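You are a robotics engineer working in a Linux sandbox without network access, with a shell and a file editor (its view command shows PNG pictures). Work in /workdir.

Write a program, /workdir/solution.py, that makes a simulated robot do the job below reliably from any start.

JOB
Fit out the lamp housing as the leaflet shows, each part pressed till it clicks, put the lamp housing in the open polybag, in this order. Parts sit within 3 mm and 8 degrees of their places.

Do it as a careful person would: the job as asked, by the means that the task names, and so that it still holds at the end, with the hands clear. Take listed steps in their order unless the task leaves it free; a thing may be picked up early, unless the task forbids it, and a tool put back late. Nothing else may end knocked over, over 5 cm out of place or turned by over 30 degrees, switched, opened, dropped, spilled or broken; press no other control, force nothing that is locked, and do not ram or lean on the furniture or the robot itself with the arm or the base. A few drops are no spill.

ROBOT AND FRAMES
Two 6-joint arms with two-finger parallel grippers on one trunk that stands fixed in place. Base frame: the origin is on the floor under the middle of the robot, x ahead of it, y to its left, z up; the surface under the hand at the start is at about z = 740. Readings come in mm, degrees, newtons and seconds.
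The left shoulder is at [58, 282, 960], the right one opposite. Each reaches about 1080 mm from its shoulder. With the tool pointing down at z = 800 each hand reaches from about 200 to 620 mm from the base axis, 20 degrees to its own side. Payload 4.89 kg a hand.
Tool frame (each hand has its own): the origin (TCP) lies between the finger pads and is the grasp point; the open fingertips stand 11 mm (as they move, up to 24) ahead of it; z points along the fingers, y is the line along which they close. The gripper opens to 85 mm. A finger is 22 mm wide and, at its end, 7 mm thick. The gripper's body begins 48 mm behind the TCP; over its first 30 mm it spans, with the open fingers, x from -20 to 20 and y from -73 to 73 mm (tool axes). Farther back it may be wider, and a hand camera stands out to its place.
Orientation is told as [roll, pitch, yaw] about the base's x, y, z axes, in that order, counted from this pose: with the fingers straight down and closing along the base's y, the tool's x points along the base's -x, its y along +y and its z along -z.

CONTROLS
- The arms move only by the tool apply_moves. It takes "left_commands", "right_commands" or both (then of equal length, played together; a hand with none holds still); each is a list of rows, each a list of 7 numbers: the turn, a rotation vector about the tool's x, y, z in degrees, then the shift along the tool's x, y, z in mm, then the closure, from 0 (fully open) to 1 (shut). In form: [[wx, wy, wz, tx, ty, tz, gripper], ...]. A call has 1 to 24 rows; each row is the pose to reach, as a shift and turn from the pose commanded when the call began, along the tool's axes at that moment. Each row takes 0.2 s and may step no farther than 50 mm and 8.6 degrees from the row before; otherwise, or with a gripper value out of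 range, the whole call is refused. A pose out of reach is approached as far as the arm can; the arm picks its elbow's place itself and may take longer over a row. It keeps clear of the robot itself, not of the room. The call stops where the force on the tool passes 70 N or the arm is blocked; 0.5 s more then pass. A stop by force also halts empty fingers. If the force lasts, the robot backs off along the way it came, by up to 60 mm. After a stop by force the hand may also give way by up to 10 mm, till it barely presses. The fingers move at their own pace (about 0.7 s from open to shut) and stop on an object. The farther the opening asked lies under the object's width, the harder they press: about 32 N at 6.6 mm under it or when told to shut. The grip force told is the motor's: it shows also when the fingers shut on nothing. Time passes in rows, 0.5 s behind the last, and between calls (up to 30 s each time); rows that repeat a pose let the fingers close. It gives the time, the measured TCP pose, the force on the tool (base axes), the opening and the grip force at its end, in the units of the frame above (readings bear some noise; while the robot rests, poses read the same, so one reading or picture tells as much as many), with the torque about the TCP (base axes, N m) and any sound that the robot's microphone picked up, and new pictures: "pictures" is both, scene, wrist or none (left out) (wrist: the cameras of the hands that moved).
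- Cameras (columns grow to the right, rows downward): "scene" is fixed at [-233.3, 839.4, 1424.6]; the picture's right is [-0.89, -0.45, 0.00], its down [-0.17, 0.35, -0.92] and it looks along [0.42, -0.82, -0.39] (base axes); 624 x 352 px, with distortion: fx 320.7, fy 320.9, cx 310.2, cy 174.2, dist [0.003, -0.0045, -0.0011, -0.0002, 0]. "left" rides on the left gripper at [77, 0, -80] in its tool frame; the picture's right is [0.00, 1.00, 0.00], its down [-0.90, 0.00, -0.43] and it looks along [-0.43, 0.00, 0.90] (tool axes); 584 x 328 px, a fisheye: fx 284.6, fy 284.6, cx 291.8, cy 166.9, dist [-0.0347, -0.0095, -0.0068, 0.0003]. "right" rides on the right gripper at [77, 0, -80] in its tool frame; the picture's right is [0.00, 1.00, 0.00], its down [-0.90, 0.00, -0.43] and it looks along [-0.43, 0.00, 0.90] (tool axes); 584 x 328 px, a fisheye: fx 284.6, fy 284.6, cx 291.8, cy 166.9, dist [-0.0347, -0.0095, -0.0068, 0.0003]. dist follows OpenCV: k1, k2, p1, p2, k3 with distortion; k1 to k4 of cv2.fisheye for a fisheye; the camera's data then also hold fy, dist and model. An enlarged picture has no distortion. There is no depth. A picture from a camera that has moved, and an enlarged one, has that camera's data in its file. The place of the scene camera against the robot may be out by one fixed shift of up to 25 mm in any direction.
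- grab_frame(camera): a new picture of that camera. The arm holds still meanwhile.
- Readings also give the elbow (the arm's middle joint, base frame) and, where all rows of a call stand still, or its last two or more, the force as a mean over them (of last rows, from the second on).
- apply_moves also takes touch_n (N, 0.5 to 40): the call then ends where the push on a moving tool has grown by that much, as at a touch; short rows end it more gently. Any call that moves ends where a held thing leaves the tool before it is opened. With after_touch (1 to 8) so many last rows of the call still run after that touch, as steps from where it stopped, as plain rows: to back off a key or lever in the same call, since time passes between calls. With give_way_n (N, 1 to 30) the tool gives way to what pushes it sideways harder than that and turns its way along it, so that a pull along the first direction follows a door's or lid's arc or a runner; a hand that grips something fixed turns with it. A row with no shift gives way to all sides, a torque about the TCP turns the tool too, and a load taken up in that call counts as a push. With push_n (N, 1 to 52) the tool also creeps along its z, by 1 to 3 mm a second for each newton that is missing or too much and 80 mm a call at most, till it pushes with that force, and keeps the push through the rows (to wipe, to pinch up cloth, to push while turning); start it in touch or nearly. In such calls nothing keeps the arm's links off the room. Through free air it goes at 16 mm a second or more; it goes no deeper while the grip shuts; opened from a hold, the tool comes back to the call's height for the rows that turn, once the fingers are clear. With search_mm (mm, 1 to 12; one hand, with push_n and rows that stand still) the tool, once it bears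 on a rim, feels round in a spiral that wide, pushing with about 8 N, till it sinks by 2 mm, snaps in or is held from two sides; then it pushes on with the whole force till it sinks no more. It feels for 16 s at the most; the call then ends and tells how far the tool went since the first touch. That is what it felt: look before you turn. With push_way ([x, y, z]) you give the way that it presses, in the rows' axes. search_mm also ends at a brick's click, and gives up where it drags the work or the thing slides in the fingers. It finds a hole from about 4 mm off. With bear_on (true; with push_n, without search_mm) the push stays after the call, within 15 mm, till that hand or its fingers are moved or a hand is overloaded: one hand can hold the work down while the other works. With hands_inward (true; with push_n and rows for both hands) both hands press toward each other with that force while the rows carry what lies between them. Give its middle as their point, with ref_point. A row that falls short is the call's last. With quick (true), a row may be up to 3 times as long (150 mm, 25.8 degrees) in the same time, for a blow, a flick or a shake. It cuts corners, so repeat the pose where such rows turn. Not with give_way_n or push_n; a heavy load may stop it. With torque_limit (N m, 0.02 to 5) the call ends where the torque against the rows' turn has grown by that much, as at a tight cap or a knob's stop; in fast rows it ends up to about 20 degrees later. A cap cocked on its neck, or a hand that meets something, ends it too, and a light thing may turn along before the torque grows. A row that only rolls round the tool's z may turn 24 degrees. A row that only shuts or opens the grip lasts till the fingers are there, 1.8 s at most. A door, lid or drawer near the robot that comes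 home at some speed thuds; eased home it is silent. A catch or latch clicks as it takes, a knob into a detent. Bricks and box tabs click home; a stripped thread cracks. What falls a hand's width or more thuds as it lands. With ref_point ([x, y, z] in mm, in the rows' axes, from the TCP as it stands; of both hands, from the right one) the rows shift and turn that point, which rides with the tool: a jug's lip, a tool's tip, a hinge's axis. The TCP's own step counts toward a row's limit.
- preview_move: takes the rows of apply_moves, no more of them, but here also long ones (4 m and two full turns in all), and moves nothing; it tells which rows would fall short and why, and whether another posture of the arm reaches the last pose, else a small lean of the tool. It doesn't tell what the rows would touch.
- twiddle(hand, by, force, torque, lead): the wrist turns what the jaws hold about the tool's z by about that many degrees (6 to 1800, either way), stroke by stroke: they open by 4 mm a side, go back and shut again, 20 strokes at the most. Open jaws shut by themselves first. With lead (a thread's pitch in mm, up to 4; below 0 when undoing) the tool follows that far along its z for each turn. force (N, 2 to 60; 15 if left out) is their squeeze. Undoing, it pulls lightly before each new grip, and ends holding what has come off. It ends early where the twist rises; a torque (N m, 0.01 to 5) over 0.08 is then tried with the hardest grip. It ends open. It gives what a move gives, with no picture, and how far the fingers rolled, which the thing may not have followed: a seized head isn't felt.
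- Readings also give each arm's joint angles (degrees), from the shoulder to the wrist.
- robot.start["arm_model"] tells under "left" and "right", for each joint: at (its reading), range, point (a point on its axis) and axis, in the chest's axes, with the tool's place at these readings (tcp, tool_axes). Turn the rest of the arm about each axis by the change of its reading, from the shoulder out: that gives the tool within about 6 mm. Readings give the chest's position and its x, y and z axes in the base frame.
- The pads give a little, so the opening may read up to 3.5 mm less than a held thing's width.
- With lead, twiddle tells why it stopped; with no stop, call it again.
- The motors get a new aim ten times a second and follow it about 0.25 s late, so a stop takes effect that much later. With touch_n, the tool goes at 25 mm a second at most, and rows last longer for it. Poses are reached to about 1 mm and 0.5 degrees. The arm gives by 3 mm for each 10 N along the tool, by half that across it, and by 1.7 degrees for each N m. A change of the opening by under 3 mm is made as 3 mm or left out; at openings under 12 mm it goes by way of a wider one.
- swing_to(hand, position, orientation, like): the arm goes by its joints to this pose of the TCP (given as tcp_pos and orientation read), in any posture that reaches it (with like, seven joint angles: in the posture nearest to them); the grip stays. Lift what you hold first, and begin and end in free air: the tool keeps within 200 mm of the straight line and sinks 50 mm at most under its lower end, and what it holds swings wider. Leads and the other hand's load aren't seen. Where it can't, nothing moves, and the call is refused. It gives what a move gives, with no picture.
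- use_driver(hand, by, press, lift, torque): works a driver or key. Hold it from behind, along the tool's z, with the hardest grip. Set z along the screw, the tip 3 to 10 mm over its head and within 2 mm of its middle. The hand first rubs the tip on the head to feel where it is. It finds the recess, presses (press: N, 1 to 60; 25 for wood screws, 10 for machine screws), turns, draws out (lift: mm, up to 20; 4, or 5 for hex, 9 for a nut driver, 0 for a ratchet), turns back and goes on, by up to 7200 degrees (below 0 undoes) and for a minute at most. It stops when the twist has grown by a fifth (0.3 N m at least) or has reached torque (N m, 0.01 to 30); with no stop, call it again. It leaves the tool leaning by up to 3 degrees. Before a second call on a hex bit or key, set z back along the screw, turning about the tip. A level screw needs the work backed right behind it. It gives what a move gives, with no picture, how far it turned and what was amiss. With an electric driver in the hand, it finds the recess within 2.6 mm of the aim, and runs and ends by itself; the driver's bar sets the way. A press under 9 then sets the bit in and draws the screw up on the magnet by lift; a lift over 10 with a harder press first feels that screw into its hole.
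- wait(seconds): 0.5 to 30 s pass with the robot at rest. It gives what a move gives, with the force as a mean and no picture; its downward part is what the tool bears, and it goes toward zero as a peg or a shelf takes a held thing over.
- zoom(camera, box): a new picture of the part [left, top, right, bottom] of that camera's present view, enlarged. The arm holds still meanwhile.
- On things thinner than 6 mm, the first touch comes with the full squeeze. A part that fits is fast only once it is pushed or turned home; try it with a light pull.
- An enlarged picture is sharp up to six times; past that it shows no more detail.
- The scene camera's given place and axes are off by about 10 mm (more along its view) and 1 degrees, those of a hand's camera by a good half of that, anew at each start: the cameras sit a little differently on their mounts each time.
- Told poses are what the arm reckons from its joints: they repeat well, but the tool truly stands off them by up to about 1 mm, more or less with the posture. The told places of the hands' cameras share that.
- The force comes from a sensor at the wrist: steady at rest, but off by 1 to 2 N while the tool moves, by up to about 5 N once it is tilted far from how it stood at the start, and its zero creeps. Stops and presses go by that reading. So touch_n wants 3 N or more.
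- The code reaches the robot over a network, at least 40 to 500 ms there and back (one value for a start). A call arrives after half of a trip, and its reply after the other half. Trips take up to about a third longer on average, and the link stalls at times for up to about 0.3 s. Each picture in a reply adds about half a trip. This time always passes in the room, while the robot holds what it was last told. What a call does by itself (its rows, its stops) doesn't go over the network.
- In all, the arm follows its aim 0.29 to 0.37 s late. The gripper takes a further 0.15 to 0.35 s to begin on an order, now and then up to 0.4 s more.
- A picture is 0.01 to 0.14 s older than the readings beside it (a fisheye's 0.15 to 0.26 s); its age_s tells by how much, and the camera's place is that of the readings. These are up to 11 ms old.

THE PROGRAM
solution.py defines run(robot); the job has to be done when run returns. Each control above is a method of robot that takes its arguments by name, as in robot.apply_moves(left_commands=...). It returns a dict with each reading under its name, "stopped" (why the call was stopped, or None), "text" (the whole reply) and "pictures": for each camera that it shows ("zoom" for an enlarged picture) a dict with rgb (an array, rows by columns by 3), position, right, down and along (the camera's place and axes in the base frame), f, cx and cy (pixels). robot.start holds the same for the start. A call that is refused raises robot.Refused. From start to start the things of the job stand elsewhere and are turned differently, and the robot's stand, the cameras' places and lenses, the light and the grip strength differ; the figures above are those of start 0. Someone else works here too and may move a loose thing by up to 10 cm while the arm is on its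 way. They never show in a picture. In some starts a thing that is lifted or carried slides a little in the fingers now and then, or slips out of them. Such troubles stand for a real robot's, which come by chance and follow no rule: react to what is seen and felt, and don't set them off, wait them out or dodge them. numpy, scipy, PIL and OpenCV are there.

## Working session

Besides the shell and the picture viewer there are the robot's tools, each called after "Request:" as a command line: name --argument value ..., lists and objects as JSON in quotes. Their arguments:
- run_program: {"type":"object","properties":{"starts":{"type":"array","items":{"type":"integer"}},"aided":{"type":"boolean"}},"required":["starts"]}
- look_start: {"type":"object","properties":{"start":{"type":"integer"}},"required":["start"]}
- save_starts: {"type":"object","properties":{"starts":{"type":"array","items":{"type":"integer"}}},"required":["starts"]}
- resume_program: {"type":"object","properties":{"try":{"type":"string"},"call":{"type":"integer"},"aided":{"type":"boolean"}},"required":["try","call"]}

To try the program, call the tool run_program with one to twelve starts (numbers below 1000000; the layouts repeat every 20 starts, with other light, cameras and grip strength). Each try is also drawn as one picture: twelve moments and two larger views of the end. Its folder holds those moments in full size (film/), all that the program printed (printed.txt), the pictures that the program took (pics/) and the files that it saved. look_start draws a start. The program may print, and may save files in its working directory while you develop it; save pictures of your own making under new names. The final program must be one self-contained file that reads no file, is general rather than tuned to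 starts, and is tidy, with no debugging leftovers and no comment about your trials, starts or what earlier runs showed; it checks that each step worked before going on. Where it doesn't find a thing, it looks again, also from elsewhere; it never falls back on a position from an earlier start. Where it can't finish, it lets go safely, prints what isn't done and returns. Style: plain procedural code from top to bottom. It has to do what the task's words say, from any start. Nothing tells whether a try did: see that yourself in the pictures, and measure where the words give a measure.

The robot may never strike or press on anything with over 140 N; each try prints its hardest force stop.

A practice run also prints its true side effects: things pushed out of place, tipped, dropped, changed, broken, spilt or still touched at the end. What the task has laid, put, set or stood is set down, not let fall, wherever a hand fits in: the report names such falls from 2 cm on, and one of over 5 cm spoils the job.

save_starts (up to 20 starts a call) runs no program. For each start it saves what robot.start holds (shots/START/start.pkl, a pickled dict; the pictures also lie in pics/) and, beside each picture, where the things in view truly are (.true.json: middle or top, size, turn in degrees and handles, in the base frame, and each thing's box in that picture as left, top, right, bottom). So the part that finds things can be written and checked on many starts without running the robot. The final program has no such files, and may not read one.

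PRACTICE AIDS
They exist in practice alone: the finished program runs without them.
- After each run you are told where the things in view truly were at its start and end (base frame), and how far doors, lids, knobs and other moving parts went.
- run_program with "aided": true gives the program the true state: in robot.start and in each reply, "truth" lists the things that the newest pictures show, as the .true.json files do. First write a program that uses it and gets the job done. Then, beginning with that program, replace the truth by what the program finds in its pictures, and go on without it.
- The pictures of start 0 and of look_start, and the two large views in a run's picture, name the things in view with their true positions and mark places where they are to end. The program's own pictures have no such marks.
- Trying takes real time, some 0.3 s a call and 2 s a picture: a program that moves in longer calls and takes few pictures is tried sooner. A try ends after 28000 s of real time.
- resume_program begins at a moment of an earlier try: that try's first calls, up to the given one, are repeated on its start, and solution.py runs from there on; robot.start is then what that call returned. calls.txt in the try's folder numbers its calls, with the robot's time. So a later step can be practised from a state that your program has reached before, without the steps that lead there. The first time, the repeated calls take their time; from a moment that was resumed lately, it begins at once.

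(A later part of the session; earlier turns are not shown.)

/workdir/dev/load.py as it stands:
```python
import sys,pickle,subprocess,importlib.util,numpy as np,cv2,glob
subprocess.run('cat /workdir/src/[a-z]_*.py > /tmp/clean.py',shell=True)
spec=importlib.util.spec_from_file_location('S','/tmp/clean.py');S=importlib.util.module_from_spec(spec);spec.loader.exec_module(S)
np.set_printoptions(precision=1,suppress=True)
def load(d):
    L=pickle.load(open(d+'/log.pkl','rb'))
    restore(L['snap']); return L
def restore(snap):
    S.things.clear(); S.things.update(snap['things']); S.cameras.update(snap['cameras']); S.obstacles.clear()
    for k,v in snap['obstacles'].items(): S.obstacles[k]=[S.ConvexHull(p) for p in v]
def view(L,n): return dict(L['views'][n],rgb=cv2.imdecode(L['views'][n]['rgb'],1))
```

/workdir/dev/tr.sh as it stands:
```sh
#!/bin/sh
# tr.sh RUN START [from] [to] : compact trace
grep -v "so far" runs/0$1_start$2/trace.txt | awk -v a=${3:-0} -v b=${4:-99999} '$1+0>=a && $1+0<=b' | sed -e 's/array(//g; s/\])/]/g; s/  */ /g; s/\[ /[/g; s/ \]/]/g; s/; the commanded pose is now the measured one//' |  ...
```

```bash
cd /workdir; cat src/c_arm.py src/d_see.py
```

```text
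# ---------------------------------------------------------------- the arms: reach and room

def tool_pose(hand):
    pose = shift(readings[hand + "_tcp_pos"])
    pose[:3, :3] = Rotation.from_euler("xyz", readings[hand + "_orientation"], degrees=True).as_matrix()
    return pose @ turn(Y, 180)


def arm_base(hand):
    return np.array([60, 420 if hand == "left" else -420, 960])


def other_than(hand):
    return "right" if hand == "left" else "left"


def parking(hand):
    return shift(400, 1.1 * arm_base(hand)[1], TABLE + 400) @ turn(Y, 180)


def wrist_of(hand, position, z):
    """The wrist's middle, the level direction in which the arm points and the axis of the wrist's middle joint."""
    wrist = position - 242 * z
    span = wrist - arm_base(hand)
    aim = np.radians(heading(span)) + np.sign(arm_base(hand)[1]) * np.arcsin(min(1, 134 / norm(span[:2])))
    ahead = np.array([np.cos(aim), np.sin(aim), 0])
    return wrist, ahead, unit(np.cross(z, np.cross(UP, ahead)))


def spin_of(hand, pose):
    """The last joint's angle; at 0 the camera is on the robot's side of the tool."""
    link = wrist_of(hand, pose[:3, 3], pose[:3, 2])[2]
    return np.degrees(np.arctan2(link @ pose[:3, 1], -link @ pose[:3, 0]))


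def spare_reach(hand, pose):
    """How far the arm is from being stretched out at this pose; below 0 if it cannot take the pose."""
    wrist, ahead, link = wrist_of(hand, pose[:3, 3], pose[:3, 2])
    span = wrist - 100 * link - arm_base(hand)
    crowds_other = norm((wrist - parking(other_than(hand))[:3, 3])[:2]) < 230
    if crowds_other or abs(spin_of(hand, pose)) > 163 or span @ ahead < 200 or pose[2, 2] > -0.25:
        return -1
    return 808 - np.hypot(span @ ahead, span[2])


def tip_depth(opening):
    """How far the fingertips stand ahead of the TCP."""
    return np.interp(opening, [16, 28.5, 40.6, 55.4, 70.6, 85], [24.2, 23.6, 22.3, 20, 16.2, 10.8])


def finger_shape(opening):
    tip, half = tip_depth(opening), opening / 2
    blocks = [(11, 0, 7, 0, 37.5), (7.5, 7, 13.5, 6, 40), (15, 0, 30, 38, 56)]
    return [box((-x, x), (side * (half + y0), side * (half + y1)), (tip - z0, tip - z1))
            for side in (-1, 1) for x, y0, y1, z0, z1 in blocks]


def palm_shape(opening):
    half = max(62, opening / 2 + 32)
    return [box((-20, 20), (-half, half), (-32, -80)), box((-38, 38), (-42, 42), (-80, -190)),
            box((38, 99), (-22, 22), (-76, -115)), box((-51, -28), (-22, 22), (-80, -120))]


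def skin(corners, spacing):
    """Points on the surface of a box."""
    low, high = corners.min(0), corners.max(0)
    points = box(*[np.linspace(a, b, int((b - a) / spacing) + 2) for a, b in zip(low, high)])
    return points[((points == low) | (points == high)).any(1)]


@lru_cache(None)
def gripper_points(opening):
    return np.vstack([skin(piece, 8) for piece in finger_shape(opening)]
                     + [skin(piece, 15) for piece in palm_shape(opening)])


def add_obstacle(name, pieces, pose):
    obstacles[name] = [ConvexHull(apply(pose, piece)) for piece in pieces]


def note(name, pose):
    things[name] = pose
    add_obstacle(name, BODIES[name], pose)


def gap_to_obstacles(points, ignore=(), most=40):
    """For each point its distance from the nearest obstacle, or a little less."""
    gap = np.full(len(points), float(most))
    for name, hulls in obstacles.items():
        for hull in hulls if name not in ignore else ():
            boxed = np.maximum(hull.min_bound - points, points - hull.max_bound).max(1)
            near = boxed < gap
            if near.any():
                planes = (points[near] @ hull.equations[:, :3].T + hull.equations[:, 3]).max(1)
                gap[near] = np.minimum(gap[near], np.maximum(planes, boxed[near]))
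    return gap


def arm_balls(hand, pose):
    """The middles and radii of balls that hold the wrist and the forearm."""
    wrist, ahead, link = wrist_of(hand, pose[:3, 3], pose[:3, 2])
    joint = wrist - 100 * link
    end = joint + np.sign(arm_base(hand)[1]) * 127 * np.cross(UP, ahead)
    span = end - arm_base(hand)
    bend = np.arccos(np.clip((span @ span + 392 ** 2 - 425 ** 2) / (2 * 392 * norm(span)), -1, 1))
    slope = bend - np.arctan2(span[2], span @ ahead)
    forearm = end + np.outer((70, 140, 210, 280), np.sin(slope) * UP - np.cos(slope) * ahead)
    return np.vstack([wrist, joint, end, forearm]), np.array([64, 64, 74, 54, 54, 54, 58])


def room(hand, pose, opening, ignore=()):
    """The least gap between the obstacles and the arm with its load; 4 mm less behind the fingers."""
    points = np.vstack([gripper_points(round(opening)), loads.get(hand, np.zeros(3))])
    middles, radii = arm_balls(hand, pose)
    return min((gap_to_obstacles(apply(pose, points), ignore) - 4 * (points[:, 2] < -14)).min(),
               (gap_to_obstacles(middles, most=110) - radii).min())


# ---------------------------------------------------------------- the arms: moves

def play(robot, hand, steps, **options):
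    """One call of apply_moves; the steps are poses in the frame of the tool."""
    closure = float(np.clip(1 - jaws[hand] / 85, 0, 1))
    rows = [[*map(float, rotation_vector(step)), *map(float, step[:3, 3]), closure] for step in steps]
    reply = robot.apply_moves(**{hand + "_commands": rows}, **options)
    readings.update(reply)
    clicks.extend(sound == "snap" for sound in ("snap", "pop") if sound in reply["text"])
    return reply


def way_between(hand, start, goal, stride):
    """Poses along the straight line, with the wrist turning the way that its joint allows."""
    spins = spin_of(hand, start), spin_of(hand, goal)
    count = int(max(norm(goal[:3, 3] - start[:3, 3]) / stride, norm(rotation_vector(inv(start) @ goal)) / 7)) + 1
    while True:
        way = [start]
        for share in np.arange(1, count + 1) / count:
            blend = (1 - share) * start + share * goal
            position, z = blend[:3, 3], unit(blend[:3, 2])
            x = -apply(turn(z, spins[0] + share * (spins[1] - spins[0])), wrist_of(hand, position, z)[2])
            way.append(frame(position, np.cross(z, x), z))
        if max(norm(rotation_vector(inv(a) @ b)) for a, b in zip(way, way[1:])) < 8:
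            return way
        count += 1 + count // 6


def move(robot, hand, *goals, stride=45, rest=1, **options):
    """Goes through the goals in straight lines. Returns why the robot stopped short, or None."""
    way = [tool_pose(hand)]
    for goal in goals:
        if len(way) == 1 or not np.allclose(goal, way[-1]):
            way += way_between(hand, way[-1], goal, stride)[1:]
    way += [way[-1]] * rest
    for first in range(0, len(way) - 1, 24):
        reply = play(robot, hand, [inv(way[first]) @ pose for pose in way[first + 1:first + 25]], **options)
        if reply["stopped"]:
            return reply["stopped"]
    return None


def set_jaws(robot, hand, opening):
    jaws[hand] = opening
    play(robot, hand, [np.eye(4)] * 2)


def raised(pose, height):
    """The pose, lifted so that the TCP is at least this high over the table."""
    return shift(0, 0, max(0, TABLE + height - pose[2, 3])) @ pose


def risks(hand, route):
    """For poses along the route, how much each lacks in room, in reach and, with a load, in bench beneath it."""
    ends = route[0], route[-1]
    reach = min(0, *(spare_reach(hand, end) for end in ends)) - 5
    for a, b in zip(route, route[1:]):
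        for pose in () if np.allclose(a, b) else way_between(hand, a, b, 25)[1:]:
            margin = min(20, *(norm(pose[:3, 3] - end[:3, 3]) / 3 for end in ends))
            risk = max(0, margin - room(hand, pose, readings[hand + "_opening"])) ** 2
            if hand in loads:
                risk += max(0, min(100, *map(inland, ends)) - 5 - inland(pose)) / 4
            yield risk + max(0, reach - spare_reach(hand, pose))


def best_route(hand, goal):
    """The lowest route to the goal that runs no risks, or else the one that runs the least."""
    start, best, least = tool_pose(hand), None, np.inf
    for rank, (height, back) in enumerate(product((0, 80, 115, 150, 200, 270), (0, 60, 150))):
        route, cost = [shift(-back, 0, 0) @ raised(pose, height) for pose in (start, goal)] + [goal], rank / 4
        for risk in risks(hand, [start] + route):
            cost += risk
            if cost >= least:
                break
        if cost < least:
            best, least = route, cost
    return best


def travel(robot, hand, goal, rest=1):
    return move(robot, hand, *best_route(hand, goal), stride=25 if hand in loads else 45, rest=rest)


def park(robot, hand):
    if norm(tool_pose(hand)[:3, 3] - parking(hand)[:3, 3]) > 10:
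        travel(robot, hand, parking(hand), rest=0)


def go_to(robot, hand, goal):
    """Travels to the goal with the other arm out of the way."""
    park(robot, other_than(hand))
    return travel(robot, hand, goal, rest=2)


def lower(robot, hand, goal, *heights):
    """Sinks to these heights over the goal, correcting the aim at each, until something is touched."""
    for height in heights:
        stopped = move(robot, hand, shift(0, 0, height) @ goal, stride=2.5, touch_n=3.5)
        if stopped:
            return stopped
    return None


def rise(robot, hand, height):
    return move(robot, hand, shift(0, 0, height) @ tool_pose(hand), stride=12)


def height_over(hand, goal):
    return tool_pose(hand)[2, 3] - goal[2, 3]
# ---------------------------------------------------------------- pictures

def picture_pose(picture):
    left, _, right = np.linalg.svd(np.c_[picture["right"], picture["down"], picture["along"]])
    pose = shift(picture["position"])
    pose[:3, :3] = left @ right
    return pose


def small_pose(numbers):
    pose = shift(numbers[:3])
    pose[:3, :3] = Rotation.from_rotvec(numbers[3:], degrees=True).as_matrix()
    return pose


def eye_of(view):
    """The camera's pose, corrected for how it really sits on its mount."""
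    return view["told"] @ cameras[view["hand"]]["correction"] if view["hand"] else view["told"]


def project(view, points, eye=None):
    seen = apply(inv(eye_of(view) if eye is None else eye), points)
    return seen[..., :2] / np.maximum(seen[..., 2:], 1) * view["f"] + view["centre"]


def sample(image, pixels, outside=0):
    return cv2.remap(image, np.float32(pixels), None, cv2.INTER_LINEAR, borderValue=(outside,) * 3)


def silhouette(view, pieces, pose):
    mask = np.zeros(view["rgb"].shape[:2], np.uint8)
    for piece in pieces:
        pixels = np.clip(project(view, apply(pose, piece)), -4000, 4000)
        cv2.fillConvexPoly(mask, cv2.convexHull(np.int32(pixels * 8)), 1, shift=3)
    return mask


def grown(mask, size):
    return cv2.dilate(np.uint8(mask), np.ones((size, size), np.uint8)) > 0


def shrunk(mask, size):
    return ~grown(~mask, size)


def photograph(robot, hand, target, radius):
    """An enlarged picture of what lies within the radius of the target."""
    camera = cameras[hand]
    ray = apply(inv(tool_pose(hand) @ camera["mount"] @ camera["correction"]), target)
    middle = camera["centre"] + camera["f"] * np.radians(angle_between(ray, UP)) * ray[:2] / (norm(ray[:2]) + 1e-9)
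    half = np.clip(camera["f"] * np.arctan(radius / norm(ray)), 45, min(camera["size"]) / 2)
    middle = np.clip(middle, half, camera["size"] - half)
    picture = robot.zoom(camera=hand, box=[*map(float, middle - half), *map(float, middle + half)])["pictures"]["zoom"]
    in_front = finger_shape(readings[hand + "_opening"]) + ([loads[hand]] if hand in loads else [])
    return {"hand": hand, "rgb": picture["rgb"], "f": picture["f"], "centre": np.array([picture["cx"], picture["cy"]]),
            "told": picture_pose(picture), "in front": in_front, "tool": tool_pose(hand)}


def in_sight(target, eye):
    """Whether no large thing stands between the eye and a place on the bench."""
    line = target + np.outer(range(12, 200, 6), unit(eye - target))
    others = [name for name in obstacles if name not in LARGE]
    return (gap_to_obstacles(line, others) > np.minimum(9, norm(line - target, axis=1) / 8)).all()


def viewpoint(hand, target, distance, azimuth, elevation, unhidden):
    """The free tool pose from which the camera sees the target most nearly as wished, or None."""
    others = product(range(-160, 161, 20), (88, 80, 72, 64, 56, 48, 40), (1, 1.25, 1.5))
    wishes = [(azimuth, elevation, 1), *others]
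    wishes.sort(key=lambda w: abs(w[0] - azimuth) + 2.5 * abs(w[1] - elevation) + 100 * w[2])
    facing = heading(wrist_of(hand, target, -UP)[1])
    for swing, slope, farther in wishes:
        stand = shift(target) @ turn(UP, facing + swing)
        eye = apply(stand @ turn(Y, slope), [-distance * farther, 0, 0])
        pose = stand @ turn(Y, 180 + slope - 64.5 - np.clip(slope - 64.5, 0, 12))
        pose[:3, 3] += eye - (pose @ cameras[hand]["mount"])[:3, 3]
        if (spare_reach(hand, pose) > 3 and (not unhidden or in_sight(target, eye))
                and room(hand, pose, readings[hand + "_opening"]) > 22):
            return pose
    return None


def look(robot, hand, target, radius, distance, azimuth, elevation, unhidden=False):
    pose = viewpoint(hand, target, distance, azimuth, elevation, unhidden)
    if pose is None and unhidden:
        pose = viewpoint(hand, target, distance, azimuth, elevation, False)
    if pose is not None:
        go_to(robot, hand, pose)
    return photograph(robot, hand, target, radius)


def begin(robot):
    readings.update(robot.start)
    add_obstacle("table", [box((200, 1600), (-1000, 1000), (-50, 0))], shift(0, 0, TABLE))
    for hand in HANDS:
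        picture = robot.start["pictures"][hand]
        jaws[hand] = 85
        cameras[hand] = {"mount": inv(tool_pose(hand)) @ picture_pose(picture), "correction": np.eye(4),
                         "f": picture["f"], "centre": np.array([picture["cx"], picture["cy"]]),
                         "size": np.array(picture["rgb"].shape[1::-1])}
```

```bash
cd /workdir; cat src/f_fit.py src/g_bench.py src/h_parts.py
```

```text
# ---------------------------------------------------------------- colours and outlines

def log_colours(view):
    colours = np.log(cv2.GaussianBlur(np.float32(view["rgb"]), (0, 0), 1) + 8)
    red, green, blue = colours.transpose(2, 0, 1)
    return np.dstack([blue - red, green - (red + blue) / 2, colours.mean(2)])


def tones(view):
    """How much cooler, greener and lighter than the bench top each pixel is."""
    if "tones" not in view:
        colours, hue = log_colours(view), cameras[view["hand"]]["bench hue"]
        wood = abs(colours[..., 0] - hue[0]) < 0.08
        view["tones"] = colours - np.float32([*hue, np.median(colours[wood if wood.mean() > 0.02 else ..., 2])])
    return view["tones"]


def ramp(values, low, high):
    return np.clip((values - low) / (high - low), 0, 1)


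def looks_like(kind, colours):
    """From 0 to 1 for each pixel: whether it has a colour of this kind of thing."""
    cool, _, light = colours.transpose(2, 0, 1)
    if kind == "bag":
        return ramp(cool, 0.02, 0.14)
    if kind == "housing":
        return ramp(cool, 0.15, 0.5)
    if kind == "rack":
        return ramp(cool, -0.02, -0.18) * ramp(cool, -0.6, -0.45)
    if kind == "block":
        patchy = np.max([ramp(cool, -0.25, -0.5), ramp(cool, 0.08, 0.26), ramp(light, 0.4, 0.6)], axis=0)
        return cv2.morphologyEx(patchy, cv2.MORPH_CLOSE, np.ones((19, 19), np.uint8))
    if kind in ("driver", "leaflet"):
        return ramp(cool, 0.06, 0.26)
    if kind == "cover":
        return ramp(cool, 0.06, 0.24) * ramp(light, 0.6, 0.4)
    darker = cv2.morphologyEx(light.copy(), cv2.MORPH_BLACKHAT, np.ones((101, 101), np.uint8))
    warmly_lit = ramp(darker, 0.7, 1) * ramp(cool, -0.3, -0.2) * ramp(light, -0.2, -0.5)
    return np.maximum(ramp(cool, 0.06, 0.24) * ramp(light, 0.3, 0.1), warmly_lit)


def hidden_in(view, but=None):
    """The pixels where the fingers or the large things hide the bench."""
    hidden = fingers_in(view)
    for name, pieces in LARGE.items():
        if name in things and name != but:
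            hidden |= grown(silhouette(view, pieces, things[name]), 11)
    return hidden


def marked(view, kind):
    """The view with its likeness to a kind of thing; what is hidden is unknown."""
    return dict(view, like=np.float32(np.where(hidden_in(view, kind), np.nan, looks_like(kind, tones(view)))))


def outline(view, pieces, pose, count=130):
    """Points of the thing that lie on its outline in the view, with the outward normals in the picture."""
    starts, ends = [], []
    for piece in pieces:
        points = apply(pose, piece)
        hull = cv2.convexHull(np.float32(project(view, points)), returnPoints=False).ravel()
        starts.append(points[hull])
        ends.append(points[np.roll(hull, -1)])
    starts, ends = np.vstack(starts), np.vstack(ends)
    edges = project(view, ends) - project(view, starts)
    lengths = norm(edges, axis=1) + 1e-9
    steps = np.linspace(0, lengths.sum(), int(count * len(pieces) ** 0.5), endpoint=False)
    edge = np.searchsorted(np.cumsum(lengths), steps)
    points = ends[edge] + (starts - ends)[edge] * ((np.cumsum(lengths)[edge] - steps) / lengths[edge])[:, None]
    normals = edges[edge, ::-1] * [1, -1] / lengths[edge, None]
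    outer = sample(silhouette(view, pieces, pose), [project(view, points) + 2 * normals])[0] == 0
    return points[outer], normals[outer]


def fit_outline(views, pieces, pose, reaches, free=FREE):
    """Moves the pose till the outline lies on the edges seen."""
    size = norm(np.ptp(np.vstack(pieces), axis=0)) / 3
    for reach in reaches:
        slopes, gaps, weights = [], [], []
        offsets, middle = np.linspace(-1.5, 1.5, 31) * reach, pose[:3, 3]
        for view in views:
            points, normals = outline(view, pieces, pose)
            pixels, scale = project(view, points), view["f"] / norm(middle - view["told"][:3, 3])
            lines = sample(view["like"], pixels[:, None] + normals[:, None] * offsets[:, None] * scale, np.nan)
            drop = np.nan_to_num(sum(lines[:, 5 - k:26 - k] - lines[:, 5 + k:26 + k] for k in range(1, 6))) / 5
            drop = np.maximum(drop, 0) * np.exp(-0.7 * (offsets[5:26] / reach) ** 2)
            peak = np.where(drop > 0.7 * drop.max(1, keepdims=True), drop, 0)
            nudges = [*np.eye(3), *(np.cross(axis, points - middle) / size for axis in np.eye(3))]
            slopes.append(np.stack([((project(view, points + nudge / 10) - pixels) * normals).sum(1) * 10 / scale
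                                    for nudge in nudges], 1))
            gaps.append(peak @ offsets[5:26] / (peak.sum(1) + 1e-9))
            weights.append(drop.max(1))
        slopes, gaps, weights = np.vstack(slopes) @ free.T, np.concatenate(gaps), np.concatenate(weights)
        step = np.zeros(len(free))
        for _ in range(3):
            weighted = slopes.T * weights / (1 + ((gaps - slopes @ step) / (0.4 * reach)) ** 2)
            step = np.linalg.solve(weighted @ slopes + 0.5 * np.eye(len(free)), weighted @ gaps)
        step = step @ free
        pose = shift(middle) @ small_pose(np.r_[step[:3], np.degrees(step[3:] / size)]) @ shift(-middle) @ pose
    return pose


def agreement(views, pieces, pose):
    """The overlap of the thing's silhouette with what is seen in and just around it, from 0 to 1."""
    both = either = 0
    for view in views:
        mask = silhouette(view, pieces, pose)
        rim = int(8 * view["f"] / norm(pose[:3, 3] - view["told"][:3, 3]))
        seen = (view["like"] > 0.5) & grown(mask, rim)
        both += (seen & (mask > 0)).sum()
        either += ((seen | (mask > 0)) & ~np.isnan(view["like"])).sum()
    return both / max(either, 1)


# ---------------------------------------------------------------- the map of the bench

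MAP_HALF = np.array([400, 620])
RACK_TOP = (46, 108, 1, lambda x, y: 1.0 * ((abs(x) < 32) & (abs(y) < 75))
            - 1.5 * ((abs(x - 2.5) < 11) & (abs(abs(y) - 86) < 11)))
BAG_RIM = (140, 140, 2, lambda x, y: np.maximum(abs(x), abs(y)) < 115)
LEAFLET_EDGE = (36, 250, 2, lambda x, y: (x > 0) & (abs(y) < 210))


def map_view(image):
    """An image of the map's size as a view from far above, one pixel to the millimetre."""
    eye = frame(bench["middle"][:3, 3] + 1e6 * UP, X, -UP)
    return {"hand": None, "rgb": image, "told": eye, "f": 1e6, "centre": MAP_HALF[::-1]}


def map_points():
    x, y = plane_points(*MAP_HALF, 1)
    return apply(bench["middle"], np.dstack([x, y, 0 * x]))


def inland(pose):
    """How far the pose lies inside the edges of the bench."""
    row, column = np.clip(np.int32(pose[:2, 3] - bench["middle"][:2, 3] + MAP_HALF), 0, 2 * MAP_HALF)
    return bench["inland"][row, column]


def draw_map(views):
    """Paints the views into the map: each place from its steepest view, and newer views over older ones."""
    points = map_points()
    bench["quality"] *= 0.5
    for view in views:
        pixels, rays = project(view, points), view["told"][:3, 3] - points
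        quality = (sample(np.float32(hidden_in(view)), pixels, 1) == 0) * (rays[..., 2] / norm(rays, axis=2)) ** 3
        better = quality > bench["quality"]
        bench["tones"][better], bench["quality"][better] = sample(tones(view), pixels)[better], quality[better]


def new_map(views):
    shape = tuple(2 * MAP_HALF + 1)
    bench.update(middle=shift(things["housing"][:2, 3] + (60, 100), TABLE + 7),
                 tones=np.zeros((*shape, 3), np.float32), quality=np.zeros(shape, np.float32))
    draw_map(views)


def find_leaflet(views):
    cool, _, light = bench["tones"].transpose(2, 0, 1)
    paper = np.float32(ramp(cool, 0.1, 0.25) * ramp(light, 0.1, 0.4))
    guess = shift(things["housing"][:2, 3] + (200, 60), TABLE)
    likeness, pose = match(map_view(paper), paper, LEAFLET_EDGE, guess, 160, range(-30, 31, 3))
    views = [marked(view, "leaflet") for view in views]
    return likeness, fit_outline(views, LEAFLET, pose, (40, 30, 20, 12, 8, 5, 3), SLIDING)


def find_bag(views):
    view = marked(views[0], "bag")
    guess = shift(view["told"][:2, 3], TABLE + 110)
    likeness, pose = match(view, np.nan_to_num(view["like"], nan=0.5), BAG_RIM, guess, 130, range(-45, 45, 5))
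    return likeness, fit_outline([view], BAG, shift(0, 0, -110) @ pose, (10, 6, 4), SLIDING)


def find_rack(views):
    warm = np.clip(-bench["tones"][..., 0], -0.3, 0.25)
    likeness, pose = match(map_view(warm), warm, RACK_TOP, shift(things["housing"][:2, 3] + (0, 200), TABLE), 260,
                           range(-90, 90, 6))
    return likeness, fit_outline([marked(view, "rack") for view in views], BOARD, pose, (5, 3, 2, 2), SLIDING)


def misfits(sides, colours):
    """For each kind of part, how much a patch with these sides and colours differs from it."""
    orange, light = np.mean(colours[:, 0] < -0.33), np.median(colours[:, 2])
    result = {}
    for kind, usual_light in (("clip", -0.4), ("grommet", -0.6), ("block", 0.4), ("cover", 0), ("driver", 0.8)):
        faces = [np.sort(np.delete(SIZES[kind], axis)) for axis in range(3)]
        shape = min(norm(np.log(np.sort(sides) + 4) - np.log(face + 7)) for face in faces if face[1] > 15)
        result[kind] = shape + 0.5 * abs(light - usual_light) + ((orange > 0.1) != (kind == "block"))
    return result


def note_bare_places():
    """Notes for each place of the map how far bare wood reaches around it, and how far the bench does."""
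    cool, green, _ = bench["tones"].transpose(2, 0, 1)
    wood = shrunk((bench["quality"] > 0) & (abs(cool) < 0.12) & (cv2.blur(green, (5, 5)) < 0.035), 7)
    _, labels, stats, _ = cv2.connectedComponentsWithStats(np.uint8(wood))
    bare = np.uint8(np.isin(labels, 1 + np.flatnonzero(stats[1:, cv2.CC_STAT_AREA] > 20000)))
    top = cv2.fillConvexPoly(0 * bare, cv2.convexHull(cv2.findNonZero(bare)), 1)
    bench["space"], bench["inland"] = (cv2.distanceTransform(mask, cv2.DIST_L2, 3) for mask in (bare, top))


def loose_places():
    """The places of the map that have the colour of a part."""
    cool, _, light = bench["tones"].transpose(2, 0, 1)
    rack, tabs = (grown(silhouette(map_view(cool), pieces, things["rack"]), 11) for pieces in (BOARD, STEEL_TABS))
    loose = (cool > 0.14) | (cool < np.where(rack | (light < 0.1), -0.45, -0.3))
    loose &= (~tabs | grown(shrunk(light < -0.15, 3), 3)) & (bench["inland"] > 0) & (bench["quality"] > 0)
    return shrunk(grown(loose, 4), 4)


def read_map():
    """Lists the patches of the map that may be loose parts, and takes them as obstacles."""
    note_bare_places()
    for part in bench.get("parts", ()):
        del obstacles[part["name"]]
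    bench["parts"], loose, places = [], np.uint8(loose_places()), map_points()
    for line in cv2.findContours(loose, cv2.RETR_EXTERNAL, cv2.CHAIN_APPROX_SIMPLE)[0]:
        area = cv2.contourArea(line)
        if area < 45:
            continue
        inside = cv2.drawContours(0 * loose, [line], 0, 1, -1) > 0
        ground = places[inside] * (1, 1, 0) + (0, 0, TABLE)
        middle, sides, _ = cv2.minAreaRect(np.float32(ground[:, :2]))
        within_reach = min(norm(middle - arm_base(hand)[:2]) for hand in HANDS) < 960
        if within_reach and min(sides) > 4 and max(sides) < 150 and area > 0.25 * np.prod(sides):
            floor = TABLE + 8 * (abs(apply(inv(things["rack"]), [*middle, TABLE])[:2]) < (34, 77)).all()
            part = {"name": f"part {len(bench['parts'])}", "middle": np.array([*middle, floor + 7]), "floor": floor,
                    "inside": inside, "ground": ground, "misfits": misfits(sides, bench["tones"][inside]),
                    "ragged": cv2.contourArea(cv2.convexHull(line)) / area - 1,
                    "crowded": max(sides) > 75 or gap_to_obstacles(ground + 4 * UP, ["table"]).min() < 6}
            top = ground + (floor - TABLE + (23 if area > 900 else 18)) * UP
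            add_obstacle(part["name"], [np.vstack([ground, top])], np.eye(4))
            bench["parts"].append(part)


def wipe_from_map(part):
    bench["tones"][grown(part["inside"], 9)] = 0
    read_map()


# ---------------------------------------------------------------- the exact pose of a loose part

def top_of(pose):
    """The axis of a part that points up most nearly, in its own frame."""
    axis = np.argmax(abs(pose[2, :3]))
    return np.sign(pose[2, axis]) * np.eye(3)[axis]


def levelled(pose, top=None):
    """The pose, turned by the least that points this axis of the part up; by default the one most nearly up."""
    top = pose[:3, :3] @ (top_of(pose) if top is None else top)
    upright = turn(np.cross(top, UP) + 1e-12, angle_between(top, UP))
    return shift(pose[:3, 3]) @ upright @ shift(-pose[:3, 3]) @ pose


def resting(kind, pose):
    """The nearest pose in which the part can rest on level ground."""
    tops = [top_of(pose)]
    if kind == "clip" and tops[0] @ UP == -1:
        tops = [unit((0.05, 0, -1)), unit((-0.19, 0, -1))]
    if kind == "grommet":
        tops = [apply(turn(Y, tilt), UP) for tilt in GROMMET_TILTS]
    return levelled(pose, max(tops, key=lambda top: top @ pose[2, :3]))


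def set_on(floor, kind, pose):
    return shift(0, 0, floor - apply(pose, np.vstack(SHAPES[kind]))[:, 2].min()) @ pose


def ways_to_lie(kind):
    if kind == "clip":
        return [turn(UP, swing) @ turn(X, roll) for roll in (90, 270, 0, 180) for swing in range(0, 360, 30)]
    if kind == "grommet":
        return [turn(UP, swing) @ turn(Y, -tilt) for tilt in GROMMET_TILTS
                for swing in (range(0, 360, 40) if tilt % 180 else (0,))]
    return [turn(UP, swing) @ rest for rest in (np.eye(4), turn(X, 90), turn(Y, 90)) for swing in range(0, 180, 30)]


def top_face(kind, view, pose):
    """The tones on the top face of a box at this pose, without its rounded border."""
    length, width, height = SIZES[kind]
    return flatten(view, tones(view), pose @ shift(0, 0, height / 2), length / 2 - 1.5, width / 2 - 1.5, 0.5)


def pattern_on(kind, face):
    """Over 1 if the face shows the driver's blue stripe, the block's light strips or the cover's hollow."""
    cool, _, light = face.transpose(2, 0, 1)
    if kind == "driver":
        return np.ptp(cool.mean(0)) / 0.35
    if kind == "block":
        return np.ptp(np.percentile(cool[4:-4, 4:-4], (15, 85))) / 0.4
    return np.ptp(np.percentile(light[3:-3, 3:-3], (3, 97))) / 0.45


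def right_way_round(kind, views, pose):
    """Tells apart the poses of a box that have one outline, by what the best seen of its broad faces shows."""
    view, pose = max(product(views, (pose, pose @ turn(X, 180))),
                     key=lambda pair: unit(pair[0]["told"][:3, 3] - pose[:3, 3]) @ pair[1][:3, 2])
    face = top_face(kind, view, pose)
    if (pattern_on(kind, face) > 1) == (kind == "cover"):
        return pose @ turn(X, 180)
    stripe_behind = kind == "driver" and np.argmax(face[..., 0].mean(0)) > face.shape[1] / 2
    return pose @ turn(UP, 180 * stripe_behind)


def settled_fit(kind, views, part, guess):
    """The exact fit near the guess as (merit, agreement, pose); one that rests on the floor has more merit."""
    pieces = SHAPES[kind]
    loose = fit_outline(views, pieces, guess, (3, 2, 2, 1, 1, 0.7, 0.7))
    if kind == "grommet":
        loose = loose @ turn(UP, heading(loose[2, :3]))
    rest = fit_outline(views, pieces, set_on(part["floor"], kind, resting(kind, loose)), (2, 1, 0.7, 0.7), SLIDING)
    sunk = (set_on(TABLE, kind, loose) - loose)[2, 3] > 2
    fits = [(0.03 if part["crowded"] else 0.1, rest)] + [(0, loose)] * (not sunk)
    scores = [agreement(views, pieces, pose) for _, pose in fits]
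    return max(((score + bonus, score, pose) for score, (bonus, pose) in zip(scores, fits)), key=lambda fit: fit[0])


def find_pose(kind, views, part):
    """The pose of the part that best explains the views, and how well it does."""
    pieces, free = SHAPES[kind], FREE if kind == "clip" else SLIDING
    guesses = [set_on(part["floor"], kind, shift(part["middle"]) @ lie) for lie in ways_to_lie(kind)]
    guesses = [fit_outline(views, pieces, guess, (7, 6, 5, 4, 2), free) for guess in guesses]
    guesses.sort(key=lambda guess: -agreement(views, pieces, guess))
    _, score, pose = max((settled_fit(kind, views, part, guess) for guess in guesses[:6]), key=lambda fit: fit[0])
    return score, pose if kind in ("clip", "grommet") else right_way_round(kind, views, pose)
```

```bash
cd /workdir; cat src/e_housing.py; cat dev/t60.py; cat dev/trace.py
```

```text
# ---------------------------------------------------------------- finding flat patterns

def plane_points(half_x, half_y, step):
    return np.meshgrid(np.arange(-half_x, half_x + step / 2, step), np.arange(-half_y, half_y + step / 2, step),
                       indexing="ij")


def flatten(view, image, pose, half_x, half_y, step):
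    """The image as it would look painted on the xy plane of the pose."""
    x, y = plane_points(half_x, half_y, step)
    return sample(image, project(view, apply(pose, np.dstack([x, y, 0 * x]))))


def match(view, image, pattern, pose, reach, angles=(0,)):
    """Slides and turns a pattern on the xy plane of the pose. Returns the best likeness and its pose.

    A pattern is its half sizes along x and y, the step at which it is sampled and a function that paints it.
    """
    half_x, half_y, step, paint = pattern
    template = cv2.GaussianBlur(np.float32(paint(*plane_points(half_x, half_y, step))), (0, 0), 2)
    best = (-1, pose)
    for angle in angles:
        turned = pose @ turn(UP, angle)
        flat = flatten(view, image, turned, half_x + reach, half_y + reach, step)
        flat[::2] += 0.04  # a faint hatching, so that blank areas match nothing
        _, likeness, _, (column, row) = cv2.minMaxLoc(cv2.matchTemplate(flat, template, cv2.TM_CCOEFF_NORMED))
        if likeness > best[0]:
            best = (likeness, turned @ shift(row * step - reach, column * step - reach, 0))
    return best


def brightness(view):
    return np.log(np.float32(view["rgb"]).mean(2) + 20)


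def fingers_in(view):
    """The pixels that the fingers and their load hide."""
    return grown(silhouette(view, view["in front"], view["tool"]), 15)


# ---------------------------------------------------------------- the housing, and the cameras' true mounts

def paint_cross(x, y):
    return 1.0 - ((np.maximum(abs(x), abs(y)) < 1.7) & (np.minimum(abs(x), abs(y)) < 0.4))


def paint_deck(x, y):
    seats = (abs(x) < 18) & (abs(abs(y) - 66.8) < 4.5)
    return 1.0 - (seats | (np.hypot(x, y) < 5) | (np.hypot(x + 33, abs(y) - 34) < 1.5))


DISC = (116, 116, 2, lambda x, y: np.hypot(x, y) < 82)
DECK = (38, 74, 0.5, paint_deck)
STRIPE = (28, 36, 0.5, lambda x, y: (abs(x - 20) < 2) & (abs(y) < 30))  # on top of the fitted driver
SCREW = (4, 4, 0.1, lambda x, y: (np.hypot(x, y) < 2.7) * (0.4 + 0.6 * paint_cross(x, y)))
CROSS = (1.4, 1.4, 0.1, paint_cross)
BOSS = (2.8, 2.8, 0.1, lambda x, y: np.hypot(x, y) > 1.4)


def match_deck(view, housing, reach, angles=(0,)):
    """Finds the housing roughly, by the small dark things on its deck. Returns the likeness and the pose."""
    darker = cv2.morphologyEx(brightness(view), cv2.MORPH_BLACKHAT, np.ones((41, 41), np.uint8))
    return match(view, -np.maximum(darker, 0.35), DECK, housing, reach, angles)


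def landmarks(view, housing, reach):
    """The screws and boss holes that the view shows, as (view, place on the housing, pixel)."""
    image, hidden, found = brightness(view), np.float32(fingers_in(view)), []
    for point in np.vstack([SCREWS, BOSSES]):
        pattern, least = (SCREW, 0.6) if abs(point[1]) > 50 else (BOSS, 0.76)
        likeness, pose = match(view, image, pattern, housing @ shift(point), reach)
        if pattern is SCREW:
            cross = match(view, image, CROSS, pose, 0.8)
            likeness, pose = cross if cross[0] > least else (likeness, pose)
        pixel = project(view, pose[:3, 3])
        if likeness > least and sample(hidden, [[pixel]], 1)[0, 0] == 0:
            found.append((view, point, pixel))
    return found


def landmark_errors(marks, housing, correction=None):
    """How far the landmarks lie from where the housing's pose puts them, in mm."""
    result = []
    for view, point, pixel in marks:
        eye = None if correction is None else view["told"] @ correction
        scale = norm(view["told"][:3, 3] - housing[:3, 3]) / view["f"]
        result.extend((project(view, apply(housing, point), eye) - pixel) * scale)
    return np.array(result)


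def landmarks_met(errors):
    return np.sum(norm(errors.reshape(-1, 2), axis=1) < 0.7)


def solve_mount(views, housing):
    """Fits the camera's mount and the housing's pose to the landmarks. Returns that pose, or None if they disagree."""
    def errors(numbers):
        return np.r_[landmark_errors(marks, housing @ small_pose(numbers[:3] @ SLIDING), small_pose(numbers[3:])),
                     numbers[3:] / [50, 50, 50, 8, 8, 8]]

    numbers, camera = np.zeros(9), cameras[views[0]["hand"]]
    poses = [match_deck(view, housing, 14)[1] for view in views]
    for reach in (6, 3, 1.2, 1):
        marks = [mark for view, pose in zip(views, poses) for mark in landmarks(view, pose, reach)]
        fit = least_squares(errors, numbers, loss="cauchy", f_scale=reach / 4)
        numbers = fit.x
        camera["correction"] = small_pose(numbers[3:])
        poses = [housing @ small_pose(numbers[:3] @ SLIDING)] * len(views)
    bosses = sum(abs(point[1]) < 50 for _, point, _ in marks)
    if landmarks_met(fit.fun[:-6]) >= 15 and bosses >= 4:
        return poses[0]
    camera["correction"] = np.eye(4)
    return None


def measure_housing(views, housing, free=SLIDING):
    """The housing's exact pose, near the one given, or None if the views show too few landmarks there."""
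    for reach in (6, 1.5):
        marks = [mark for view in views for mark in landmarks(view, housing, reach)]
        if len(marks) < len(free):
            return None
        fit = least_squares(lambda numbers: landmark_errors(marks, housing @ small_pose(numbers @ free)),
                            np.zeros(len(free)), loss="cauchy", f_scale=0.4)
        housing = housing @ small_pose(fit.x @ free)
    return housing if landmarks_met(fit.fun) >= len(free) else None


# rack refit from the close views of a part
import sys; sys.path.insert(0,'/workdir/dev')
from load import *
from numpy.linalg import inv
for f in sorted(glob.glob('/workdir/runs/04[67]_start*')+glob.glob('/workdir/runs/05[156]_start*')):
    L=pickle.load(open(f+'/log.pkl','rb'))
    for _,kind,ns,part,sc,P,snap in [e for e in L['events'] if e[0]=='pose']:
        restore(snap); R=S.things['rack']; d=S.gap_to_obstacles(part['middle'][None],[k for k in S.obstacles if k!='rack'])[0]
        if d>25: continue
        T=np.round((S.things['nest'][:2,3]-(12,0))/50)*50+(12-102,240)
        vs=[S.marked(view(L,n),'rack') for n in ns]
        Q=S.fit_outline(vs,S.BOARD,R,(2,1.5,1,1),S.SLIDING)
        print(f[-12:],kind,'%.0f'%d,'at',S.apply(inv(R),part['middle'])[:2].round(),'before',R[:2,3]-T,'%.1f'%S.heading(R[:3,0]),'after',Q[:2,3]-T,'%.1f'%S.heading(Q[:3,0]))


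# ======== dev trace
import pickle, time
np.set_printoptions(precision=1,suppress=True,linewidth=200)
LOG={'views':[],'events':[]}; TRUTH={}
OUT=open('trace.txt','w')
def say(*a): print('%6.1f'%readings['clock'],*a,file=OUT,flush=True)
def note_truth(r):
    if r.get('truth'):
        for name in {t['name'] for t in r['truth']}: TRUTH[name]=[t for t in r['truth'] if t['name']==name]
def wrap(name):
    def deco(f):
        old=globals()[name]; globals()[name]=lambda *a,**k: f(old,*a,**k)
    return deco
@wrap('play')
def _(old,robot,hand,steps,**o):
    r=old(robot,hand,steps,**o); LOG['calls']=LOG.get('calls',0)+1
    extra=[l for l in r['text'].split('\n') if not l.startswith(('left_','right_','chest','clock')) and 'allow a turn' not in l and 'changed by as much' not in l]
    rep=[l for l in extra if 'so far' in l]
    if rep==LOG.get('rep'): extra=[l for l in extra if l not in rep]
    LOG['rep']=rep
    if extra: say('   !',hand,tool_pose(hand)[:3,3],'F',r[hand+'_wrist_force'],'o',r[hand+'_opening'],extra)
    return r
@wrap('photograph')
def _(old,robot,hand,target,radius):
    got={}
    class Spy:
        def zoom(self,**k): got.update(robot.zoom(**k)); return got
    v=old(Spy(),hand,target,radius); v['truth']=got.get('truth'); LOG['calls']=LOG.get('calls',0)+1
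    v['n']=len(LOG['views']); LOG['views'].append(dict(v,rgb=cv2.imencode('.png',v['rgb'])[1],clock=readings['clock'],call=LOG['calls'])); return v
@wrap('best_route')
def _(old,hand,goal):
    t0=time.process_time(); r=old(hand,goal); start=tool_pose(hand); t0=time.process_time()-t0
    c=sum(risks(hand,[start]+r))
    if c>6:
        way=[p for a,b in zip([start]+r,r) for p in way_between(hand,a,b,10)[1:]]
        rooms=[room(hand,p,readings[hand+'_opening']) for p in way]; i=int(np.argmin(rooms))
        say('   RISK %.0f'%c,hand,'load' if hand in loads else '',start[:3,3].round(),r[0][:3,3].round(),goal[:3,3].round(),'room %.0f at %d/%d'%(rooms[i],i,len(way)),'reach %.0f'%min(spare_reach(hand,p) for p in way),'cpu %.1f'%t0)
    return r
@wrap('viewpoint')
def _(old,*a):
    p=old(*a)
    if p is None: say('NO VIEWPOINT',a)
    return p
def snapshot(): return pickle.loads(pickle.dumps(dict(things=things,cameras=cameras,obstacles={k:[h.points for h in v] for k,v in obstacles.items()})))
@wrap('survey')
def _(old,robot):
    ok=old(robot); say('survey',ok,{k:(v[:2,3].round().tolist(),round(heading(v[:3,0]))) for k,v in things.items()},[(min(p['misfits'],key=p['misfits'].get),p['middle'][:2].round().tolist()) for p in bench.get('parts',[])]); return ok
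@wrap('find_pose')
def _(old,kind,views,part):
    s,P=old(kind,views,part); LOG['events'].append(('pose',kind,[v['n'] for v in views],{k:v for k,v in part.items() if k!='inside'},s,P,snapshot()))
    say('pose',kind,views[0]['hand'],'%.2f'%s,None if P is None else (P[:3,3],(P[2,:3]*100).round(),round(heading(P[:3,0]))),'views',[v['n'] for v in views],'call',LOG['calls']); return s,P
@wrap('plan_move')
def _(old,*a):
    w=old(*a)
    if w is None: say('NO PLAN')
    else: say('plan','%s cost %.1f close %s tilt %.0f open +%.0f %s'%(w['hand'],w['cost'],'xyz'[np.argmax(abs(w['grip'][:3,1]))],angle_between((w['pose']@w['grip'])[:3,2],-UP),w['opening']-w['width'],'SEAT %d'%w['number'] if 'seat' in w else 'roll %.0f to %s next %s'%(norm(rotation_vector(w['tipped'])),w['goal'][:2,3].round(),w['next hand'])))
    return w
@wrap('still_there')
def _(old,robot,hand,kind,pose):
    ok=old(robot,hand,kind,pose); LOG['events'].append(('there',kind,[len(LOG['views'])-1],None,ok,pose,snapshot()))
    if not ok: say('NOT THERE view',len(LOG['views'])-1)
    return ok
@wrap('take')
def _(old,robot,way):
    g=way['grip']; ok=old(robot,way); h=way['hand']; say('take' if ok else 'TAKE FAILED','o',readings[h+'_opening'],'grip N',readings[h+'_finger_force'],'missed',(inv(g)@way['grip'])[:3,3],'call',LOG['calls']); return ok
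@wrap('look_at_housing')
def _(old,robot,hand):
    H=things['housing']; n=len(LOG['views']); ok=old(robot,hand); D=inv(H)@things['housing']
    LOG['events'].append(('housing',LOG.get('kind'),list(range(n,len(LOG['views']))),None,ok,LOG.get('grip'),snapshot()))
    say('housing',ok,D[:2,3],'%.1f'%heading(D[:3,0]),'views',list(range(n,len(LOG['views'])))); return ok
@wrap('search_for_housing')
def _(old,robot,hand,swing):
    n=len(LOG['views']); ok=old(robot,hand,swing); P=things['housing']; LOG['events'].append(('housing',None,list(range(n,len(LOG['views']))),None,ok,None,snapshot()))
    say('search housing',ok,apply(P,[0,0,-7.8]),'tilt %.1f yaw %.1f'%(angle_between(P[:3,2],UP),heading(P[:3,0])),'views',n); return ok
@wrap('find_bag')
def _(old,views):
    l,P=old(views); say('bag %.2f'%l,P[:2,3],round(heading(P[:3,0])),'view',views[0]['n']); return l,P
@wrap('carry_housing')
def _(old,robot,hand):
    r=old(robot,hand); say('carried' if r else 'CARRY FAILED'); return r
@wrap('plan_spreading')
def _(old,part,whim):
    w=old(part,whim); say('SPREAD',part['middle'][:2].round(),'view',len(LOG['views'])-1,None if w is None else '%s width %.0f cost %.2f at %s to %s'%(w['hand'],w['width'],w['cost'],(w['pose']@w['grip'])[:2,3].round(),w['goal'][:2,3].round())); return w
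@wrap('stray_on_housing')
def _(old,robot,kind):
    p=old(robot,kind); LOG['events'].append(('stray',kind,[len(LOG['views'])-1],{k:list(v) for k,v in fitted.items()},p,None,snapshot()))
    say('deck clear' if p is None else 'STRAY',*([] if p is None else [apply(inv(things['housing']),p.mean(0))[:2].round(),len(p)]),'view',len(LOG['views'])-1); return p
@wrap('lower')
def _(old,robot,hand,goal,*hs):
    r=old(robot,hand,goal,*hs)
    if hand in loads or jaws[hand]==0 or r: say('   lower',tool_pose(hand)[:3,3]-goal[:3,3],'F',readings[hand+'_wrist_force'],'touch' if r else 'free')
    return r
@wrap('feel_seat')
def _(old,robot,way,offset):
    r=old(robot,way,offset); hand=way['hand']; LOG['goal']=things['housing']@way['seat']@way['grip']
    say('   lower',tool_pose(hand)[:3,3]-LOG['goal'][:3,3],'%.0fN'%(push_of(hand)-r[1])); return r
@wrap('press')
def _(old,robot,hand,unloaded,depth):
    old(robot,hand,unloaded,depth); say('press' if clicked() else 'PRESS FAILED',tool_pose(hand)[:3,3]-LOG['goal'][:3,3],'F',readings[hand+'_wrist_force'])
@wrap('press_home')
def _(old,robot,way):
    LOG['kind'],LOG['grip']=way['kind'],way['grip']; r=old(robot,way); LOG['kind']=None
    if not r: say('SEAT FAILED')
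    return r
@wrap('run')
def _(old,robot):
    try: old(robot)
    finally:
        LOG['bench']={k:(np.float16(v) if k in('tones','quality') else v) for k,v in bench.items() if k not in('space','inland','parts')}; LOG['snap']=snapshot()
        say('END cpu %.0f'%time.process_time(),'calls',LOG.get('calls')); pickle.dump(LOG,open('log.pkl','wb'))
@wrap('begin')
def _(old,robot):
    if 'left' not in (robot.start.get('pictures') or {}):
        robot.start['pictures']={h:robot.grab_frame(camera=h)['pictures'][h] for h in HANDS}
        old(robot); jaws.update({h:robot.start[h+'_opening'] for h in HANDS})
        for h in HANDS: move(robot,h,raised(tool_pose(h),330)); set_jaws(robot,h,85)
    else: old(robot)
```

```bash
cd /workdir; ls runs | tail -30; W=200 sh dev/tr.sh 056 197 1 60 2>/dev/null | cut -c1-220 | head -70; cat dev/t53.py; cat dev/load.py
```

```text
052_start2
052_start5
052_start6
052_start7
053_start172
054_start172
055_start182
055_start183
055_start184
055_start185
055_start186
055_start187
055_start188
055_start189
055_start190
055_start191
055_start192
055_start193
056_start194
056_start195
056_start196
056_start197
056_start198
056_start199
056_start200
056_start201
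056_start202
056_start203
056_start204
056_start205
# plan for a logged pose with the present code: t53.py RUN START view whims...
import sys; sys.path.insert(0,'/workdir/dev')
from load import *
import time
L=load(f'/workdir/runs/0{sys.argv[1]}_start{sys.argv[2]}'); n=int(sys.argv[3])
what,kind,ns,part,sc,P,snap=[e for e in L['events'] if e[0]=='pose' and n in e[2]][0]; restore(snap)
S.bench.update({k:(np.float32(v) if k in('tones','quality') else v) for k,v in L['bench'].items()}); keep=dict(S.obstacles); S.read_map()
S.obstacles.clear(); S.obstacles.update(keep); S.note('leaflet',S.things['leaflet'])
for whim in map(int,sys.argv[4:]):
    t0=time.time(); w=S.plan_move(kind,part,P,dict(enumerate(S.SEATS[kind])),'left',whim)
    if w is None: print(whim,None); continue
    T=w['pose']@w['grip']
    print(whim,w['hand'],'cost %.1f tilt %.0f open %.0f+%.0f'%(w['cost'],S.angle_between(T[:3,2],-S.UP),w['width'],w['opening']-w['width']),'room %.1f %.1f'%tuple(S.room(w['hand'],S.shift(0,0,h)@T,w['opening'],[part['name']]) for h in (0,4)),'closing',T[:3,1],'tips',S.apply(T,[0,0,24]),'%.1fs'%(time.time()-t0))
import sys,pickle,subprocess,importlib.util,numpy as np,cv2,glob
subprocess.run('cat /workdir/src/[a-z]_*.py > /tmp/clean.py',shell=True)
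spec=importlib.util.spec_from_file_location('S','/tmp/clean.py');S=importlib.util.module_from_spec(spec);spec.loader.exec_module(S)
np.set_printoptions(precision=1,suppress=True)
def load(d):
    L=pickle.load(open(d+'/log.pkl','rb'))
    restore(L['snap']); return L
def restore(snap):
    S.things.clear(); S.things.update(snap['things']); S.cameras.update(snap['cameras']); S.obstacles.clear()
    for k,v in snap['obstacles'].items(): S.obstacles[k]=[S.ConvexHull(p) for p in v]
def view(L,n): return dict(L['views'][n],rgb=cv2.imdecode(L['views'][n]['rgb'],1))
```

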